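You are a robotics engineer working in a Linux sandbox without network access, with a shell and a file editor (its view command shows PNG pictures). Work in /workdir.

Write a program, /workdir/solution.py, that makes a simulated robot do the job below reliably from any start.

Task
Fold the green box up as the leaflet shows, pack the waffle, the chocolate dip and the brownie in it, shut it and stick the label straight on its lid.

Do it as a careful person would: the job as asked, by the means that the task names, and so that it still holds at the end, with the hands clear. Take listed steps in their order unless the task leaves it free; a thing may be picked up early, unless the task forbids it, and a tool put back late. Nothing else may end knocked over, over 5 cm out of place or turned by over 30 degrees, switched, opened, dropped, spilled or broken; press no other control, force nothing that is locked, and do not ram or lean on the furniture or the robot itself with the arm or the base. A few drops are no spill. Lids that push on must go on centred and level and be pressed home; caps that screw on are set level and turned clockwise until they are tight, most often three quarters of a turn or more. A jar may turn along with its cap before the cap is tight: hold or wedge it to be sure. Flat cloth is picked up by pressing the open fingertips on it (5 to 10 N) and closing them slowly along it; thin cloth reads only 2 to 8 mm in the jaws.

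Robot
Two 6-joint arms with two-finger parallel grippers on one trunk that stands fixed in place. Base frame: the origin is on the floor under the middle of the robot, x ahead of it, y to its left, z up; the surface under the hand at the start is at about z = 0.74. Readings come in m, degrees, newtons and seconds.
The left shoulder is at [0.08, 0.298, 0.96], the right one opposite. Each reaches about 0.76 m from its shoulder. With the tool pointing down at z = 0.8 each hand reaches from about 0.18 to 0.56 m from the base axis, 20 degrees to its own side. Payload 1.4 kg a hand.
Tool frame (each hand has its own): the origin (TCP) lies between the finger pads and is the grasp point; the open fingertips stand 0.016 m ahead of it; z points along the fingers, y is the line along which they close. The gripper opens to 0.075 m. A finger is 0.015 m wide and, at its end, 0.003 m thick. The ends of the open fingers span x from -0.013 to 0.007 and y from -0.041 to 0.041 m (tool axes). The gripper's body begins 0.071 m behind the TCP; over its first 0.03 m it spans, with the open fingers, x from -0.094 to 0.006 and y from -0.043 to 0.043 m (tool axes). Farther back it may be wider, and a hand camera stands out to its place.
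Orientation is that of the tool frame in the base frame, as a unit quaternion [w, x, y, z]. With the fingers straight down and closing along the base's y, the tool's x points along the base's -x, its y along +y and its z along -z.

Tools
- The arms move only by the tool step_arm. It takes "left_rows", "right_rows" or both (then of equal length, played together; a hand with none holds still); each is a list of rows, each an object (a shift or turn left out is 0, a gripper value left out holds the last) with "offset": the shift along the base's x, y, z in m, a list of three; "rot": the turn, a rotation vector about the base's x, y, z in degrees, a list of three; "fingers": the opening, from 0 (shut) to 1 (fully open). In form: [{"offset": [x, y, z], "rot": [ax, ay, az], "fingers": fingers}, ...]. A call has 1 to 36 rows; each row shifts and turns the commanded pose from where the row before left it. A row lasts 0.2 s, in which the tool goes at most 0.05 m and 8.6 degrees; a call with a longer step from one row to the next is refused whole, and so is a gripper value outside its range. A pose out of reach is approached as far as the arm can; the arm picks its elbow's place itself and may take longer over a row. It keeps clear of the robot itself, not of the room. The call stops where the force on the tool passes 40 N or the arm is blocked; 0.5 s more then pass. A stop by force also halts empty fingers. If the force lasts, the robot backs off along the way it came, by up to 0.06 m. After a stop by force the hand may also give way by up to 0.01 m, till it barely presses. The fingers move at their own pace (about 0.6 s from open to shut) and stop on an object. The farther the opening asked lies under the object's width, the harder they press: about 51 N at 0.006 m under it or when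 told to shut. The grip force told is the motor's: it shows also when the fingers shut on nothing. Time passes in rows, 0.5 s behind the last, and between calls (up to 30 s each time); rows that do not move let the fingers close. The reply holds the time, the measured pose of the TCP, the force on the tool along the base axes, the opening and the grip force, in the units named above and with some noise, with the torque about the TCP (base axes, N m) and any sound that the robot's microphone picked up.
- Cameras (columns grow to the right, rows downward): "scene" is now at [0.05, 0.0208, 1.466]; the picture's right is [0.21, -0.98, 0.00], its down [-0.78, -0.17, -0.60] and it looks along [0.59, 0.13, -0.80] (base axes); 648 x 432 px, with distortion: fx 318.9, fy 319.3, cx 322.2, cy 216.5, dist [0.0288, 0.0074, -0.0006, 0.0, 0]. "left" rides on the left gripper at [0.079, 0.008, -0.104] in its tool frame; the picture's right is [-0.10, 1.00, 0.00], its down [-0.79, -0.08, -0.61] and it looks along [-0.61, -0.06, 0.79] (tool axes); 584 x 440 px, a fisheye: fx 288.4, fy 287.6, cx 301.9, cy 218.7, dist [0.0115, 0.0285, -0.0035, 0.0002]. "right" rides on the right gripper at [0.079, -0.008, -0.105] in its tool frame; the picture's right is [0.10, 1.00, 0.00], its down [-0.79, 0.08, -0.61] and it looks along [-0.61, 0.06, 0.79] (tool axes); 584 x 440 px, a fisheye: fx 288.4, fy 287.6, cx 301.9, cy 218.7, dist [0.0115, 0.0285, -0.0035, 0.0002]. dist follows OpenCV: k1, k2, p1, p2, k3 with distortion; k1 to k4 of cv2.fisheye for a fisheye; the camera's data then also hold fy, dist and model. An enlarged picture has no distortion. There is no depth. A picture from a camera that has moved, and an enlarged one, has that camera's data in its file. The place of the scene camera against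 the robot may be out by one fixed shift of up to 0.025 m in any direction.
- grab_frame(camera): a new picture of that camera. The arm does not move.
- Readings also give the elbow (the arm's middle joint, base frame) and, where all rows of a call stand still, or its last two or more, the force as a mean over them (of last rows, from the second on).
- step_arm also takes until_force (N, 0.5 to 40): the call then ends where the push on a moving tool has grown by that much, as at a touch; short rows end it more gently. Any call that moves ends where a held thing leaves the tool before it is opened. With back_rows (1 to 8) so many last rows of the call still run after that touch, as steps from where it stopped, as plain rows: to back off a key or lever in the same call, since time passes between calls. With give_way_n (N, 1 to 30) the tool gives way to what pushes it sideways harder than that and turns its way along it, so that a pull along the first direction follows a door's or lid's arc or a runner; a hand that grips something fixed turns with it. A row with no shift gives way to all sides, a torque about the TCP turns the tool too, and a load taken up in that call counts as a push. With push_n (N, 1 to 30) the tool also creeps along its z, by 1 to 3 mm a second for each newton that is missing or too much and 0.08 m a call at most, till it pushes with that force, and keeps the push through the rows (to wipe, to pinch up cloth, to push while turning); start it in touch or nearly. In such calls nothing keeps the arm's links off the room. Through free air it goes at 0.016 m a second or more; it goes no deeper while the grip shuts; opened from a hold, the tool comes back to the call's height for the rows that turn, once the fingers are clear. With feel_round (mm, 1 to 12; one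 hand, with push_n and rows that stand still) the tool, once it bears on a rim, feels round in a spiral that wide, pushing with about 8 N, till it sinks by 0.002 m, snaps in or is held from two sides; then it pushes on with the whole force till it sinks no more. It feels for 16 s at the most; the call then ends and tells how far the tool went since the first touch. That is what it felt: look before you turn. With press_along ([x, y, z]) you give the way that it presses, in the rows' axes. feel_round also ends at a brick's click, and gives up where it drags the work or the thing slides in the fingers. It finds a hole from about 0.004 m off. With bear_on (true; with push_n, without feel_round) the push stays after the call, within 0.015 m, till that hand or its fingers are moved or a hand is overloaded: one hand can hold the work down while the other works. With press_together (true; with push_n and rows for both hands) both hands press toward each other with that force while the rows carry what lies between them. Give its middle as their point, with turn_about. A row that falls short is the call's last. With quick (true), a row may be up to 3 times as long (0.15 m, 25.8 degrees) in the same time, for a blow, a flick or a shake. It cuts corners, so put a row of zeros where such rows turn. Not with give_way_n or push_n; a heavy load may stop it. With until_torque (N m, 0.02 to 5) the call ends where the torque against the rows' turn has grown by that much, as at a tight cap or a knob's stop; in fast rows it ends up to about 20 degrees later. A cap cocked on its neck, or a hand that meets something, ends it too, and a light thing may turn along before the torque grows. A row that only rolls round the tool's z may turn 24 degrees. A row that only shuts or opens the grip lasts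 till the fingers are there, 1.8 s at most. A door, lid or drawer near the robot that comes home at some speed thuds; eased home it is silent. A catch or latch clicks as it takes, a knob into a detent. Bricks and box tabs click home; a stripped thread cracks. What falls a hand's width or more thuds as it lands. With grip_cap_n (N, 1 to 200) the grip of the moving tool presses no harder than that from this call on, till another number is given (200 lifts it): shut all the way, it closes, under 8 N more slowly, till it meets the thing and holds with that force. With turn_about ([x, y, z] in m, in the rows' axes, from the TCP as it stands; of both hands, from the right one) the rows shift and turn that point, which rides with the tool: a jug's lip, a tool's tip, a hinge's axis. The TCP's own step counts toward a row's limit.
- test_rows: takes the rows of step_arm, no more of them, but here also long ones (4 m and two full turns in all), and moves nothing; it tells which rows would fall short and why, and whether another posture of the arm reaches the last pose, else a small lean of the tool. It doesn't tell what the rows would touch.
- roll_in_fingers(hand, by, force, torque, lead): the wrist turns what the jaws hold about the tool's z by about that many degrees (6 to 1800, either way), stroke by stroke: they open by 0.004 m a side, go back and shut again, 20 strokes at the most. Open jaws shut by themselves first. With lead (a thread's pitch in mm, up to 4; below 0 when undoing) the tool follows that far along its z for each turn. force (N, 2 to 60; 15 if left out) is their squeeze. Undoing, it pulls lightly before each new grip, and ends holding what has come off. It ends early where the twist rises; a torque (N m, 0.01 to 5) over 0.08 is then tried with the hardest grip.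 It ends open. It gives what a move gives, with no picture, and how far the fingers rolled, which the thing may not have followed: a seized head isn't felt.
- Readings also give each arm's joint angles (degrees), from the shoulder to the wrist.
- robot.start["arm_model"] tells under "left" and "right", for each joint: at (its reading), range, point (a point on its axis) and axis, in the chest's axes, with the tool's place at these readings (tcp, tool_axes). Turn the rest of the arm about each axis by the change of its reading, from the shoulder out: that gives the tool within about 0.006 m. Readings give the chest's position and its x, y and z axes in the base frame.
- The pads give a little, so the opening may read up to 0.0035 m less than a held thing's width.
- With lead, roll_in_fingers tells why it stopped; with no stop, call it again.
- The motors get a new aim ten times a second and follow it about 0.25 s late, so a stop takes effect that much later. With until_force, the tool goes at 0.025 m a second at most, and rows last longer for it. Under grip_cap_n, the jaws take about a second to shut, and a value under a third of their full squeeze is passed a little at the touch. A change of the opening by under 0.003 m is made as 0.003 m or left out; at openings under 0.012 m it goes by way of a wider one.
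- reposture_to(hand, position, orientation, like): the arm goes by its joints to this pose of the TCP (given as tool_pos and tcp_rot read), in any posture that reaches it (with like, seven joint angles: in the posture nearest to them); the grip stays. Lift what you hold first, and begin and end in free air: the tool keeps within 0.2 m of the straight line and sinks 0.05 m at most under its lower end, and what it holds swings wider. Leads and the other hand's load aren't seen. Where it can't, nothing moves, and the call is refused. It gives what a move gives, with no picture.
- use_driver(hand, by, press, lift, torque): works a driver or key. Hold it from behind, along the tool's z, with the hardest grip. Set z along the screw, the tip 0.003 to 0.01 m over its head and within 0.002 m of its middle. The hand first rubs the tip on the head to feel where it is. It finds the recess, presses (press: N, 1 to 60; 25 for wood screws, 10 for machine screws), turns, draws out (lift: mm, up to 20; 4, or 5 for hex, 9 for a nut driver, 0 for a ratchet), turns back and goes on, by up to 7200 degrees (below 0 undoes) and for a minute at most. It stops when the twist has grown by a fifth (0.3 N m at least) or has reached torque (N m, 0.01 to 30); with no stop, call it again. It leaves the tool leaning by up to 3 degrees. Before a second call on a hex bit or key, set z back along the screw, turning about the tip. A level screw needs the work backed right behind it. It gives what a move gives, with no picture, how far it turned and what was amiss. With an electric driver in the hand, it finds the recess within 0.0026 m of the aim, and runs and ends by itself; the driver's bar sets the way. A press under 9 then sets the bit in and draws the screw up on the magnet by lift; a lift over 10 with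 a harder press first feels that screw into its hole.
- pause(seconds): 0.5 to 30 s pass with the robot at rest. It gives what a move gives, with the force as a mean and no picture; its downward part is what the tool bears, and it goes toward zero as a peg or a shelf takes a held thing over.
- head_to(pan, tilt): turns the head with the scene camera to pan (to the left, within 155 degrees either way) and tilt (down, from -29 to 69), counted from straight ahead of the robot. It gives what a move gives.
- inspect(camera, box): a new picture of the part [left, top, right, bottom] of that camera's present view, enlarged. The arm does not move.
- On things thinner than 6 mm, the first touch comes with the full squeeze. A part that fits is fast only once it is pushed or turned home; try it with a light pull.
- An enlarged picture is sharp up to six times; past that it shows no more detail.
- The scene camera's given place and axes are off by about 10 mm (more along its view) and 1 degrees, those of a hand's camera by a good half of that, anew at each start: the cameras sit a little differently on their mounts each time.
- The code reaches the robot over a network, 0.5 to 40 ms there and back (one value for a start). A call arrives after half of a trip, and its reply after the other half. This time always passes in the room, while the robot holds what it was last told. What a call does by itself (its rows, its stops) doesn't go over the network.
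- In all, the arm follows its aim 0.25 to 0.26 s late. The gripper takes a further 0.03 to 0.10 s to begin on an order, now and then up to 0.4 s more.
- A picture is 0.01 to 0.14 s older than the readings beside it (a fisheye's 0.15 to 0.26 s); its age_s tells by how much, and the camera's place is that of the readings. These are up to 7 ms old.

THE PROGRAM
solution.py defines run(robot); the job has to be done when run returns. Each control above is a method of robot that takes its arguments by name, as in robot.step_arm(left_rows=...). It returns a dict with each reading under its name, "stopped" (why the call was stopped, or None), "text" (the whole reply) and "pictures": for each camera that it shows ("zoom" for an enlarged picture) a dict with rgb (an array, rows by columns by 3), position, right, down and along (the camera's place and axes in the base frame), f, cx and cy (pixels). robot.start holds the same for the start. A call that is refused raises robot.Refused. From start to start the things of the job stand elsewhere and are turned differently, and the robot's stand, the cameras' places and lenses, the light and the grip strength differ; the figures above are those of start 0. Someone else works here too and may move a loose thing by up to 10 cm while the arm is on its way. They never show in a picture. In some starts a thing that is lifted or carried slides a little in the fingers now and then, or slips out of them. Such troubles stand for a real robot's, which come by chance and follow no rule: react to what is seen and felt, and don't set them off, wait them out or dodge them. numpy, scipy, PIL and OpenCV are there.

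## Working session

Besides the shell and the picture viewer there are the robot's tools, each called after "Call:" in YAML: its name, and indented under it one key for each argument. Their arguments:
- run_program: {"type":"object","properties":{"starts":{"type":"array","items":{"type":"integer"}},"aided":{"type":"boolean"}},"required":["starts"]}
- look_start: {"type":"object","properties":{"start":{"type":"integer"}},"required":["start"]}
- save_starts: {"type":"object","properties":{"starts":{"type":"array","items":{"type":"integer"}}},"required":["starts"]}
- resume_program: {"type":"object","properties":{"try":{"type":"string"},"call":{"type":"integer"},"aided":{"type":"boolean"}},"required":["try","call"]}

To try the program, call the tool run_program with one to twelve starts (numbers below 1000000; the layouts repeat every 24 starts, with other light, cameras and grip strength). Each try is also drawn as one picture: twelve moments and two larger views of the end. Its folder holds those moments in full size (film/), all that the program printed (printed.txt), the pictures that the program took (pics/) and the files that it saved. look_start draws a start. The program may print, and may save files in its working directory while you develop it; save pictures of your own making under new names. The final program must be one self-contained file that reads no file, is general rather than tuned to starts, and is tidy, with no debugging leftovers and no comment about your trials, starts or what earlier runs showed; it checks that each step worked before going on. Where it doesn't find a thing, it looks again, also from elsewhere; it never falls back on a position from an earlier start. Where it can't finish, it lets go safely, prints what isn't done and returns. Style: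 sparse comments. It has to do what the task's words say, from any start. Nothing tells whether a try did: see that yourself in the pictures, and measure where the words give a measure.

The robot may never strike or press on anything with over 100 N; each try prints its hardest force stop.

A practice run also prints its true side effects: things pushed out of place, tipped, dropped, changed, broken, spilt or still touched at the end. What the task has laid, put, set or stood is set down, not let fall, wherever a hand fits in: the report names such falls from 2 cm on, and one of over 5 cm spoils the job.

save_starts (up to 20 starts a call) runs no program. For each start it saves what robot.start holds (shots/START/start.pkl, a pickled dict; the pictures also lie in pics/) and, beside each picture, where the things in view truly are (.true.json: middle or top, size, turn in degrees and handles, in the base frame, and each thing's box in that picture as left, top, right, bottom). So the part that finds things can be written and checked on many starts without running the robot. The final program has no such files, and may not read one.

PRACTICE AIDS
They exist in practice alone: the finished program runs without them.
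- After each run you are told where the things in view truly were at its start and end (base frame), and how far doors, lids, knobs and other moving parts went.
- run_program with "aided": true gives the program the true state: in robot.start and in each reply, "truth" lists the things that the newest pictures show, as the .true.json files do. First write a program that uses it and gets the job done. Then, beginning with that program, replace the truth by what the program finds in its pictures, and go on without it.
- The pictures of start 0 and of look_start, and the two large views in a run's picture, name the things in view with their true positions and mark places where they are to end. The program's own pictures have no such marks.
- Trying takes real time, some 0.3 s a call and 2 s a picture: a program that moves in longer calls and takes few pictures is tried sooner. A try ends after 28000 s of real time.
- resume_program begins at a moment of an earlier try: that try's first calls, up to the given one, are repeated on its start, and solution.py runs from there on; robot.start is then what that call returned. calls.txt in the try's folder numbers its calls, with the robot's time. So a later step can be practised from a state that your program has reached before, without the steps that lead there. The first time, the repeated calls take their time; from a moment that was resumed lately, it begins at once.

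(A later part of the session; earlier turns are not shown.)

```bash
cd /workdir && cat src/00_head.py src/10_model.py src/20_arm.py
```

```text
import re
from contextlib import suppress
from itertools import chain, islice

import numpy as np
import cv2
from scipy.ndimage import map_coordinates
from scipy.optimize import least_squares
from scipy.spatial import cKDTree
from scipy.spatial.transform import Rotation

HANDS = ("left", "right")
TABLE = 0.74


# ---------------------------------------------------------------- geometry

def unit(v):
    v = np.asarray(v, float)
    return v / (np.linalg.norm(v) + 1e-12)


def expm(w):
    return cv2.Rodrigues(np.asarray(w, float))[0]


def logm(R):
    return Rotation.from_matrix(R).as_rotvec()


def rx(deg):
    return expm([np.radians(deg), 0, 0])


def ry(deg):
    return expm([0, np.radians(deg), 0])


def rz(deg):
    return expm([0, 0, np.radians(deg)])


def pose(p=(0, 0, 0), R=None):
    T = np.eye(4)
    T[:3, 3] = p
    if R is not None:
        T[:3, :3] = R
    return T


def inv(T):
    return pose(-T[:3, :3].T @ T[:3, 3], T[:3, :3].T)


def apply(T, P):
    return np.asarray(P, float) @ T[:3, :3].T + T[:3, 3]


def hinge(point, axis, rad):
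    R = expm(np.asarray(axis, float) * rad)
    return pose(point - R @ point, R)


def blend(A, B, s):
    turn = logm(B[:3, :3] @ A[:3, :3].T)
    return pose(A[:3, 3] + s * (B[:3, 3] - A[:3, 3]), expm(s * turn) @ A[:3, :3])


def gap(A, B):
    return np.linalg.norm(B[:3, 3] - A[:3, 3]), np.degrees(np.linalg.norm(logm(B[:3, :3] @ A[:3, :3].T)))


def polar(degrees, radius):
    return radius * np.cos(np.radians(degrees)), radius * np.sin(np.radians(degrees))


def tan(degrees):
    return np.tan(np.radians(degrees))


def wrap(deg):
    return (deg + 180.0) % 360.0 - 180.0


def read_pose(reply, hand):
    w, x, y, z = reply[hand + "_tcp_rot"]
    return pose(reply[hand + "_tool_pos"], Rotation.from_quat([x, y, z, w]).as_matrix())


DOWN = np.diag([-1.0, 1.0, -1.0])
REAL_JOINTS = [0, 1, 3, 4, 5, 6]


def read_joints(reply, hand):
    return np.radians(np.array(reply[hand + "_joint angles"], float)[REAL_JOINTS])


class Chain:
    """Kinematics of one arm, in the base frame."""

    def __init__(self, start, hand):
        m = start["arm_model"][hand]
        chest = pose(start["chest position"], np.array(start["chest axes"], float).T)
        self.zero = np.radians(np.array(m["at"], float)[REAL_JOINTS])
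        self.low, self.high = np.radians(np.array(m["range"], float)[REAL_JOINTS]).T
        self.points = apply(chest, np.array(m["point"], float)[REAL_JOINTS])
        self.axes = np.array([chest[:3, :3] @ unit(a) for a in np.array(m["axis"], float)[REAL_JOINTS]])
        R = Rotation.from_matrix(np.array(m["tool_axes"], float).T).as_matrix()
        self.home = chest @ pose(m["tcp"], R)

    def frames(self, q):
        T, points, axes = np.eye(4), np.zeros((6, 3)), np.zeros((6, 3))
        for i in range(6):
            points[i] = T[:3, :3] @ self.points[i] + T[:3, 3]
            axes[i] = T[:3, :3] @ self.axes[i]
            T = T @ hinge(self.points[i], self.axes[i], q[i] - self.zero[i])
        return T @ self.home, points, axes

    def fk(self, q):
        return self.frames(q)[0]

    def jacobian(self, q):
        T, points, axes = self.frames(q)
        return T, np.vstack([np.cross(axes, T[:3, 3] - points).T, axes.T])

    def ik(self, goal, q, margin=(0.0, 0.0), stiff=0.15):
        low, high = self.low + margin[0], self.high - margin[1]
        q = np.array(q, float)
        weight = np.array([1, 1, 1, stiff, stiff, stiff])
        for _ in range(40):
            T, J = self.jacobian(q)
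            e = np.r_[goal[:3, 3] - T[:3, 3], logm(goal[:3, :3] @ T[:3, :3].T)] * weight
            J = J * weight[:, None]
            for _ in range(3):
                dq = np.linalg.solve(J.T @ J + 2e-5 * np.eye(6), J.T @ e)
                stuck = ((q <= low) & (dq < 0)) | ((q >= high) & (dq > 0))
                if not stuck.any():
                    break
                J[:, stuck] = 0
            before, q = q, np.clip(q + dq * min(1.0, 0.35 / (np.abs(dq).max() + 1e-9)), low, high)
            if np.abs(q - before).max() < 5e-5:
                break
        return q, np.abs(e).max()
# ---------------------------------------------------------------- the box
# Box frame: origin in the middle of its floor, x to its right, y toward the lid, z up.

def mirrored(points, sx=1, sy=1):
    return [(sx * x, sy * y) for x, y in points][::sx * sy]


def box_panels():
    """name: (parent, point on the crease, axis of folding, outline), in mm on the flat blank."""
    ear = [(100, 65), (152.5, 65), (156.3, 68.8), (156.3, 110.7), (131, 125), (100, 127)]
    wing = [(92.2, 132.7), (101.5, 133.7), (110.5, 137.5), (120.3, 144.3), (131.5, 155.5), (143, 171),
            (150.3, 182.5), (150.3, 221.5), (92.2, 242.5)]
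    corner = [(87, 249.1), (87, 289), (85, 297.5), (79.5, 305.5), (73.5, 309.2), (65, 311)]
    notch = [(-11, -129.3), (-9.5, -123.6), (-5.5, -119.6), (0, -118.1), (5.5, -119.6), (9.5, -123.6), (11, -129.3)]

    def rect(x0, x1, y0, y1):
        return [(x0, y0), (x1, y0), (x1, y1), (x0, y1)]

    panels = {
        "floor": (None, (0, 0), (1, 0), rect(-103.3, 103.3, -61.6, 61.6)),
        "front": ("floor", (0, -61.6), (-1, 0), [(-100, -129.3)] + notch + [(100, -129.3), (100, -61.6), (-100, -61.6)]),
        "back": ("floor", (0, 61.6), (1, 0), rect(-100, 100, 61.6, 129.7)),
        "lid": ("back", (0, 129.7), (1, 0), rect(-92.2, 92.2, 129.7, 249.1)),
        "tuck": ("lid", (0, 249.1), (1, 0), corner + mirrored(corner, -1)),
    }
    for s, side in ((-1, "L"), (1, "R")):
        axis = (0, -s)
        panels["fear" + side] = ("front", (100 * s, 0), axis, mirrored(ear, s, -1))
        panels["bear" + side] = ("back", (100 * s, 0), axis, mirrored(ear, s))
        panels["wing" + side] = ("lid", (92.2 * s, 0), axis, mirrored(wing, s))
        panels["outer" + side] = ("floor", (103.3 * s, 0), axis, mirrored(rect(103.3, 171.3, -62.7, 62.7), s))
        panels["top" + side] = ("outer" + side, (171.3 * s, 0), axis, mirrored(rect(171.3, 178.1, -58.2, 58.2), s))
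        panels["inner" + side] = ("top" + side, (178.1 * s, 0), axis,
                                  mirrored([(178.1, -58.2), (242.5, -55.5), (242.5, 55.5), (178.1, 58.2)], s))
    return {name: (parent, np.array([*point, 0]) / 1000, np.array([*axis, 0.0]),
                   np.array([(x, y, 0) for x, y in outline]) / 1000)
            for name, (parent, point, axis, outline) in panels.items()}


PANELS = box_panels()
CREASES = [name for name in PANELS if name != "floor"]
CARD = 0.0016


def panel_poses(T, angles):
    poses = {}
    for name, (parent, point, axis, _) in PANELS.items():
        poses[name] = T if parent is None else poses[parent] @ hinge(point, axis, np.radians(angles.get(name, 0.0)))
    return poses


def inside(outline, P):
    x, y = P[:, 0, None], P[:, 1, None]
    a, b = outline, np.roll(outline, -1, 0)
    dy = np.where(b[:, 1] == a[:, 1], 1e-12, b[:, 1] - a[:, 1])
    crossing = ((a[:, 1] > y) != (b[:, 1] > y)) & (x < a[:, 0] + (y - a[:, 1]) * (b[:, 0] - a[:, 0]) / dy)
    return crossing.sum(1) % 2 == 1


def edge_samples(step=0.005):
    """Points along every panel's outline: place, direction, panel, and whether it is a cut edge."""
    points, tangents, owners = [], [], []
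    for k, (_, _, _, outline) in enumerate(PANELS.values()):
        for a, b in zip(outline, np.roll(outline, -1, 0)):
            n = int(round(np.linalg.norm(b - a) / step))
            for i in range(n):
                points.append(a + (b - a) * (i + 0.5) / n)
                tangents.append(unit(b - a))
                owners.append(k)
    points, tangents = np.array(points), np.array(tangents)
    outward = np.cross(tangents, [0, 0, 1.0])
    cut = ~np.any([inside(p[3], points + 0.001 * outward) for p in PANELS.values()], 0)
    open_edge = ~np.any([inside(p[3], points + 0.006 * outward) for p in PANELS.values()], 0)
    return points, tangents, outward, np.array(owners), cut, open_edge


EDGE_POINT, EDGE_ALONG, EDGE_OUT, EDGE_OWNER, EDGE_CUT, EDGE_OPEN = edge_samples()
UPRIGHT = {name: 0.0 if name.startswith(("lid", "tuck", "wing")) else 90.0 for name in CREASES}
SHUT = dict.fromkeys(CREASES, 90.0)


def grid(xs, ys):
    return np.array([(x, y, 0) for x in xs for y in ys], float)


def face_samples(outline, step=0.008):
    P = grid(*(np.linspace(a + 2e-4, b - 2e-4, int((b - a) / step) + 2) for a, b in zip(outline.min(0)[:2], outline.max(0)[:2])))
    return P[inside(outline, P)]


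FACES = {name: face_samples(panel[3]) for name, panel in PANELS.items()}


def box_points(B, angles):
    return np.concatenate([apply(T, FACES[name]) for name, T in panel_poses(B, angles).items()])


# ---------------------------------------------------------------- cameras

class View:
    """A picture with its camera; T maps camera axes (right, down, along) to the base frame."""

    def __init__(self, picture):
        self.rgb = np.asarray(picture["rgb"])
        R = np.array([picture["right"], picture["down"], picture["along"]], float).T
        self.T = pose(picture["position"], Rotation.from_matrix(R).as_matrix())
        self.f = np.array([picture["f"], picture.get("fy", picture["f"])], float)
        self.c = np.array([picture["cx"], picture["cy"]], float)
        self.model = picture.get("model")
        self.dist = np.array(picture.get("dist", np.zeros(5)), float)
        self.size = np.array(self.rgb.shape[1::-1])
        self.smooth = cv2.GaussianBlur(self.rgb.astype(np.float32), (0, 0), 0.7)
        r, g, b = np.moveaxis(self.smooth, -1, 0)
        self.light = (r + g + b) / 3
        self.green = g - (r + b) / 2
        self.greenness = np.minimum(g - r, 1.6 * (g - b)) / (g + 12)

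    def project(self, P, T=None):
        T = self.T if T is None else T
        d = (np.asarray(P, float) - T[:3, 3]) @ T[:3, :3]
        k = self.dist
        if self.model == "fisheye":
            r = np.hypot(d[..., 0], d[..., 1]) + 1e-12
            t = np.minimum(np.arctan2(r, d[..., 2]), 1.7)
            m = d[..., :2] * (t * (1 + t**2 * (k[0] + t**2 * (k[1] + t**2 * (k[2] + t**2 * k[3])))) / r)[..., None]
        else:
            m = d[..., :2] / np.maximum(d[..., 2:], 1e-3)
            if self.model:
                x, y = m[..., 0], m[..., 1]
                r2 = np.minimum(x * x + y * y, 3.0)
                s = 1 + r2 * (k[0] + r2 * (k[1] + r2 * k[4]))
                m = np.stack([x * s + 2 * k[2] * x * y + k[3] * (r2 + 2 * x * x),
                              y * s + k[2] * (r2 + 2 * y * y) + 2 * k[3] * x * y], -1)
        return m * self.f + self.c

    def rays(self, pixels):
        m = ((np.asarray(pixels, float) - self.c) / self.f).reshape(-1, 1, 2)
        if self.model == "fisheye":
            m = cv2.fisheye.undistortPoints(m, np.eye(3), self.dist[:4])
        elif self.model:
            m = cv2.undistortPoints(m, np.eye(3), self.dist)
        d = np.c_[m.reshape(-1, 2), np.ones(len(m))] @ self.T[:3, :3].T
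        return d / np.linalg.norm(d, axis=1, keepdims=True)

    def on_plane(self, pixels, z):
        d = self.rays(pixels)
        return self.T[:3, 3] + d * ((z - self.T[2, 3]) / np.minimum(d[:, 2], -1e-3))[:, None]

    def within(self, pixels, border=3):
        ok = np.all((pixels > border) & (pixels < self.size - 1 - border), -1)
        if self.model == "fisheye":
            ok &= np.linalg.norm((pixels - self.c) / self.f, axis=-1) < 1.02
        return ok

    def sample(self, layer, pixels):
        return map_coordinates(layer, [pixels[..., 1], pixels[..., 0]], order=1, mode="nearest")


def nudge(T, x):
    return pose(T[:3, 3] + x[:3], expm(x[3:6]) @ T[:3, :3])
# ---------------------------------------------------------------- arms

class Trouble(Exception):
    pass


class Stopped(Trouble):
    pass


FRICTION = np.radians([0.15, 1.1, 0.85, 0.6, 0.65, 0.55])
PLAY = np.radians([-0.12, -0.06, 0.02, -0.05, -0.14, -0.2])
SAG = np.radians([0.0, 0.04, 0.05, 0.5, 0.1, 0.04])
SOFTNESS = 1 / np.array([80.0, 80.0, 80.0, 10.5, 10.5, 10.5])
OPEN = 0.075
TIP = np.array([0.0, 0.0, 0.016])
PALM = np.array([0.0, 0.0, -0.071])
HAND = np.array([(x, y * s, z) for s in (-1, 1) for x, y, z in (
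    (0, 40, 16), (7, 58, -60), (-94, 43, -71), (-94, 43, -101), (94, 22, -92), (94, 22, -120))]) / 1000
# Balls that stand for the hand: place in the tool frame, then the radius kept from the trunk and from the other arm.
BALLS = np.array([(0, 0, 0, -58, 17), (3, 38, 12, -54, 5), (3, -38, 12, -54, 5), (-45, 0, -86, 1, 15),
                  (-85, 35, -86, -31, 16), (-85, -35, -86, -31, 16), (0, 35, -86, -33, 8), (0, -35, -86, -33, 8),
                  (79, 0, -104, -39, 14), (-44, 0, -140, -35, 31), (40, 0, -120, -53, 10),
                  (0, 0, 0, -25, 34), (0, 0, 0, -19, 46), (0, 0, 0, -5, 51)]) / 1000


# Balls that enclose the hand: place in the tool frame and radius.
HULL = np.array([(x, y, -90, 23) for x in (-74, -44, -14) for y in (-24, 24)]
                + [(-44, 0, -128, 36), (-44, 0, -165, 36), (79, 0, -106, 23), (40, 0, -120, 14)]
                + [(x, y * s, z, r) for s in (-1, 1) for x, y, z, r in ((0, 30, 6, 12), (-8, 30, -22, 15), (-14, 30, -50, 18), (-46, 30, -56, 16))]) / 1000


def beyond(a, b):
    return np.hypot(np.maximum(a, 0), np.maximum(b, 0)) + np.minimum(np.maximum(a, b), 0)


class Arm:
    """One arm: what it was told, where its motors are, and where the tool then truly is."""

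    def __init__(self, start, hand):
        self.hand = hand
        self.side = -1 if hand == "left" else 1
        self.chain = Chain(start, hand)
        self.told = read_pose(start, hand)
        self.q = read_joints(start, hand)
        self.aim = self.q.copy()
        self.way = np.zeros(6)
        self.trim = np.zeros(6)
        self.load = np.zeros(3)
        self.contact = TIP
        self.cargo = np.zeros((0, 3))
        self.strain = np.zeros(6)
        self.offsets = np.zeros(6)
        self.base = np.eye(4)
        self.mount = inv(self.told) @ View(start["pictures"][hand]).T
        self.goal = self.true_pose(self.q)
        self.read(start)

    def read(self, reply):
        self.q = self.chain.ik(read_pose(reply, self.hand), read_joints(reply, self.hand))[0]
        self.force = np.array(reply[self.hand + "_wrist_force"], float)
        self.width = reply[self.hand + "_grip_width"]

    def gravity(self, q):
        T, P, A = self.chain.frames(q)
        links = [((P[1] + P[2]) / 2, 1.5), ((P[2] + P[3]) / 2, 1.0), ((P[3] + P[4]) / 2, 0.45),
                 ((P[4] + P[5]) / 2, 0.4), (apply(T, [-0.04, 0, -0.09]), 0.75)]
        places = np.array([p for p, _ in links])
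        weights = 9.81 * np.array([m for _, m in links])
        torque = np.zeros(6)
        for i in range(1, 6):
            lever = weights[i - 1:] @ (places[i - 1:] - P[i])
            torque[i] = A[i, 1] * lever[0] - A[i, 0] * lever[1]
        return torque

    def flex(self, q, way):
        return SAG * (self.gravity(q) - self.strain) + PLAY * way

    def true_pose(self, q):
        return self.base @ self.chain.fk(q + self.offsets + self.flex(q, self.way))

    @property
    def T(self):
        return self.true_pose(self.q)

    @property
    def lag(self):
        return apply(self.goal, TIP) - apply(self.T, TIP)

    def solve(self, T, q):
        """Motor angles that put the tool at T, and by how much they miss it."""
        goal = inv(self.base) @ T
        for _ in range(2):
            shift = self.offsets + SAG * self.gravity(q)
            q, miss = self.chain.ik(goal, q + shift, (-0.06, -0.06))
            q = q - shift
        over = np.maximum(self.chain.low + 0.02 - q, q - self.chain.high + 0.02).max()
        return np.clip(q, self.chain.low, self.chain.high), max(miss, 0.15 * over)

    def command(self):
        q = self.aim + (FRICTION - PLAY) * self.way + self.trim + (SOFTNESS + SAG) * self.strain
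        return self.chain.fk(np.clip(q, self.chain.low, self.chain.high))

    def step_to(self, T, load, ease=2.0):
        """The command that brings the tool to T and has it push there with the force `load`."""
        q, miss = self.solve(T, self.aim)
        if miss > 0.001:
            q = self.nearest(T, self.aim, 0.35)
            d, a = gap(self.true_pose(q), T)
            if d > 0.012 or a > 20:
                raise Trouble("a place is out of the %s arm's reach" % self.hand)
        strain = self.chain.jacobian(q)[1].T @ np.r_[load, np.cross(T[:3, :3] @ self.contact, load)]
        change = q - self.aim + 0.5 * SOFTNESS * (strain - self.strain)
        self.way = np.clip(self.way + np.clip(change / np.radians(0.1), -ease, ease), -1, 1)
        self.trim *= np.exp(-np.abs(q - self.aim) / np.radians(8))
        self.aim, self.goal, self.load, self.strain = q, T, load, strain
        return self.command()

    def correct(self):
        """Shift the command so that joints stuck short of their aim get there."""
        error = self.aim - PLAY * self.way + SAG * self.strain - self.q
        off = np.abs(error) > np.radians([0.08, 0.08, 0.08, 0.2, 0.2, 0.4])
        turning = off & (error * self.way < 0.5 * np.abs(error))
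        self.trim = np.clip(self.trim + np.where(off, error, 0) * np.where(turning, 0.0, 1.0), -0.03, 0.03)
        self.trim = np.where(turning, 0.5 * self.trim - 0.15 * FRICTION * np.sign(error), self.trim)
        self.way = np.where(off, np.sign(error), self.way)
        return self.command()

    def eased(self, T, axis, elbow=50):
        """T, leaned about this axis through the fingertips as far as it takes to keep the elbow bent."""
        tip, start = apply(T, TIP), np.r_[self.aim[0], 0.9, 1.3, 0.7, self.aim[4:]]
        for lean in range(0, 40, 2):
            leaned = hinge(tip, axis, np.radians(lean)) @ T
            q, miss = self.solve(leaned, start)
            if miss < 0.001 and q[2] > np.radians(elbow):
                break
        return leaned

    def nearest(self, T, q, shy=1.0):
        """Motor angles well inside their ranges that bring the tool to T's place, turned as nearly like it as can be."""
        margin = shy * np.radians([[3, 3, 22, 4, 4, 3], [3, 3, 4, 4, 4, 3]])
        shift = self.offsets + SAG * self.gravity(q)
        return self.chain.ik(inv(self.base) @ T, q + shift, margin, 0.03)[0] - shift

    def route(self, stops):
        """Joint angles along straight lines through free air, bent where the joints can't follow them."""
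        path, A = [self.aim], self.goal
        for B in stops:
            last, turns = self.nearest(B, self.posture(B)), path[-1:]
            for T in line(A, B, 0.04, 7.0):
                turns.append(self.nearest(T, turns[-1]))
            if np.abs(turns[-1] - last).max() > 0.2 or np.abs(np.diff(turns, axis=0)).max() > 0.35:
                turns = np.linspace(path[-1], last, int(np.abs(last - path[-1]).max() / 0.1) + 2)
            path += list(turns[1:])
            A = self.true_pose(path[-1])
        return path[1:]

    def posture(self, T):
        """A first guess at the joints for T."""
        x, y, _ = T[:3, 3] - 0.15 * T[:3, 2] - self.chain.points[0]
        turn = np.arctan2(y, x)
        out, across = rz(np.degrees(turn))[:, :2].T @ T[:3, 2]
        q = np.r_[self.side * turn, 0.7, 1.5, 0.9 - np.arctan2(out, -T[2, 2]), np.arccos(self.side * across), 0]
        R = self.chain.fk(q)[:3, :3].T @ T[:3, :3]
        q[5] = self.side * np.arctan2(R[1, 0], R[0, 0])
        return self.chain.ik(T, np.clip(q, self.chain.low, self.chain.high))[0]

    def balls(self, q):
        T, P, _ = self.chain.frames(q)
        return np.r_[apply(T, BALLS[:-3, :3]), P[3:5], [(3 * P[3] + P[2]) / 4]]

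    def hull(self, q):
        """Centres and radii of balls that enclose the hand and the forearm."""
        T, P, A = self.chain.frames(q)
        arm = [P[4] - self.side * d * A[4] for d in (0, 0.025, 0.05)] + [P[3] + k * (P[2] - P[3]) for k in (0, 0.2, 0.4)]
        return np.r_[apply(T, HULL[:, :3]), arm, apply(T, self.cargo)], np.r_[HULL[:, 3], [0.036] * 3, [0.046] * 3, [0.012] * len(self.cargo)]

    def room(self, q, obstacles):
        centres, radii = self.hull(q)
        return obstacles.query(centres)[0] - radii

    def comfort(self, T, q=None):
        """Joints for T, and the least room (degrees or mm) to the joints' ends, the trunk and the table."""
        q, miss = self.solve(T, self.posture(T) if q is None else q)
        if miss > 0.001:
            return q, -10 - 1000 * miss
        x, y, z = self.balls(q).T
        trunk = np.minimum(beyond(x - 0.224, z - 0.911), beyond(np.hypot(x - 0.065, np.abs(y) - 0.3) - 0.118, z - 1.064))
        joints = np.degrees(np.minimum(q - self.chain.low, self.chain.high - q)) - [0, 0, 25, 0, 12, 0]
        return q, min(joints.min(), 1000 * (trunk - BALLS[:, 3]).min() - 10, 1000 * (z[-3:].min() - TABLE) - 45,
                      1000 * (apply(T, HAND[np.abs(HAND[:, 2]) > 0.05])[:, 2].min() - TABLE) - 3)

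    def restart(self, reply):
        """After a stop the robot aims at where the arm is."""
        self.told, self.aim = read_pose(reply, self.hand), self.q.copy()
        self.way, self.trim, self.strain, self.load = np.zeros(6), np.zeros(6), np.zeros(6), np.zeros(3)
        self.goal = self.T

    def reaches(self, poses, q=None):
        q = self.aim if q is None else q
        for T in poses:
            q, miss = self.solve(T, q)
            if miss > 0.001:
                return None
        return q


def line(A, B, step=0.03, turn=6.0):
    d, a = gap(A, B)
    n = int(max(1, np.ceil(d / step), np.ceil(a / turn)))
    return [blend(A, B, (i + 1) / n) for i in range(n)]


def through(A, poses, step=0.03, turn=6.0):
    path = []
    for B in poses:
        path += line(A, B, step, turn)
        A = B
    return path


def ramp(points, steps):
    """These tuples of numbers joined up, with no change larger than `steps`; the first is left out."""
    return [p for a, b in zip(points, points[1:]) for p in np.linspace(a, b, int(np.abs(np.subtract(b, a) / steps).max()) + 2)[1:]]


def shifted(T, d):
    return pose(T[:3, 3] + d, T[:3, :3])


def raised(T, dz):
    return shifted(T, [0, 0, dz])


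def lifted(T, clear):
    """T, raised till all of the hand is this high over the table."""
    return raised(T, max(0.0, TABLE + clear - apply(T, HAND)[:, 2].min()))


SHORTFALL = re.compile(r"(left|right) hand out of reach.*?\(row (\d+):.*?short by ([\d.]+) m and ([\d.]+) deg")


def as_row(A, B, fingers):
    row = {"offset": (B[:3, 3] - A[:3, 3]).tolist(), "rot": np.degrees(logm(B[:3, :3] @ A[:3, :3].T)).tolist()}
    return row if fingers is None else {**row, "fingers": float(fingers)}


class Rig:
    """The robot: plays paths of true tool poses on either or both arms."""

    def __init__(self, robot):
        self.robot = robot
        self.left, self.right = self.arms = [Arm(robot.start, hand) for hand in HANDS]
        self.reply = robot.start
        self.clicks = 0

    def other(self, arm):
        return self.right if arm is self.left else self.left

    def apart(self, joints):
        """The room between the two arms, with these joints for either."""
        left, right = (arm.balls(joints.get(arm, arm.aim)) for arm in self.arms)
        return (np.linalg.norm(left[:, None] - right, axis=-1) - BALLS[:, 4, None] - BALLS[:, 4]).min()

    def take(self, reply):
        self.reply = reply
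        self.clicks += sum(row.count("click") for row in reply["text"].splitlines() if row.startswith("heard"))
        for arm in self.arms:
            arm.read(reply)

    def send(self, commands, skips=8, **options):
        """commands: {arm: [(commanded pose, fingers), ...]}, all equally long. Rows that fall short are skipped."""
        tracks = {arm: [(arm.told, None)] for arm in commands}
        for stage in zip(*commands.values()):
            gaps = [gap(track[-1][0], T) for track, (T, _) in zip(tracks.values(), stage)]
            n = int(max(max(1, np.ceil(d / 0.049), np.ceil(a / 8.4)) for d, a in gaps))
            for track, (T, fingers) in zip(tracks.values(), stage):
                track += [(blend(track[-1][0], T, (i + 1) / n), fingers) for i in range(n)]
        total = len(track) - 1
        count = min(total, 36)
        self.take(self.robot.step_arm(**{arm.hand + "_rows": [as_row(A, *b) for (A, _), b in zip(track, track[1:count + 1])]
                                         for arm, track in tracks.items()}, **options))
        if "left the tool" in (self.reply["stopped"] or "") and skips:
            row = min(int(re.search(r"row (\d+)", self.reply["stopped"] + " row 1")[1]), total)
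            rest = {arm: tracks[arm][row:] if arm in tracks else [(arm.told, None)] * (total + 1 - row) for arm in self.arms}
            for arm in self.arms:
                arm.told = read_pose(self.reply, arm.hand)
            return self.send(rest, skips - 1, **options)
        if self.reply["stopped"]:
            why, holding = self.reply["stopped"], {arm: (arm.goal, 0.8 * arm.load) for arm in self.arms if arm not in commands}
            for arm in self.arms:
                arm.restart(self.reply)
            for arm, (T, load) in holding.items():
                if load.any():
                    self.play({arm: [T] * 3}, loads={arm: load})
            raise Stopped(why)
        short = {hand: (int(row), 1000 * float(d) + float(a)) for hand, row, d, a in SHORTFALL.findall(self.reply["text"])}
        count = min([count] + [row for row, _ in short.values()])
        for arm, track in tracks.items():
            before, arm.told = track[count - 1][0], track[count][0]
            if arm.hand in short:
                arm.told = blend(arm.told, before, min(1.0, short[arm.hand][1] / (gap(before, arm.told) @ np.array([1000, 1]) + 0.01)))
        if short and not skips:
            for arm in commands:
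                arm.restart(self.reply)
                arm.told = tracks[arm][count - 1][0]
            raise Stopped("the arms can't follow a path")
        if count < total:
            self.send({arm: track[count + 1:] for arm, track in tracks.items()}, skips - bool(short), **options)

    def play(self, paths, fingers=None, loads={}, ease=2.0, **options):
        """paths: {arm: [true poses]}, one pose a row; the shorter one waits at its end. Loads change evenly."""
        n = max(len(p) for p in paths.values())
        commands, before = {}, [dict(vars(arm)) for arm in self.arms]
        for arm in {*paths, *loads}:
            path = list(paths.get(arm, [arm.goal]))
            path += path[-1:] * (n - len(path))
            f = fingers.get(arm) if isinstance(fingers, dict) else fingers if arm in paths else None
            forces = np.linspace(arm.load, np.asarray(loads.get(arm, arm.load), float), n + 1)[1:]
            try:
                steps = [arm.step_to(T, load, ease) for T, load in zip(path, forces)]
            except Trouble:
                for each, state in zip(self.arms, before):
                    vars(each).update(state)
                raise
            commands[arm] = list(zip(steps, f if np.ndim(f) else [f] * n))
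        self.send(commands, **options)

    def bear(self, loads, rows=4):
        self.play({arm: [arm.goal] * rows for arm in loads}, loads=loads)

    def settle(self, arms, tolerance=0.001, tries=4):
        for _ in range(tries):
            late = [arm for arm in arms if gap(arm.T, arm.goal)[0] > tolerance]
            if not late:
                break
            self.send({arm: [(arm.correct(), None)] * 2 for arm in late})

    def insist(self, arm, tolerance, newtons, tries=6):
        """Pushes harder, up to this force, till the fingertips are at their goal; False if they don't get there."""
        for _ in range(tries):
            if np.linalg.norm(arm.lag) < tolerance:
                break
            J = arm.chain.jacobian(arm.q)[1][:3]
            load = arm.load + 0.6 * np.linalg.solve(J * SOFTNESS @ J.T, arm.lag)
            self.bear({arm: load * min(1.0, newtons / np.linalg.norm(load))}, 2)
        return np.linalg.norm(arm.lag) < tolerance

    def go(self, goals, fingers=None, step=0.035, turn=6.5, tolerance=None, **options):
        """goals: {arm: pose or list of poses}, joined by straight lines."""
        paths = {arm: through(arm.goal, g if isinstance(g, list) else [g], step, turn) for arm, g in goals.items()}
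        self.play(paths, fingers, **options)
        if tolerance:
            self.settle(list(goals), tolerance)

    def grip(self, arm, fingers, **options):
        for _ in range(3):
            before = arm.width
            self.send({arm: [(arm.told, fingers)] * 3}, **options)
            if abs(arm.width - before) < 0.002 or abs(arm.width - fingers * OPEN) < 0.004:
                break
```

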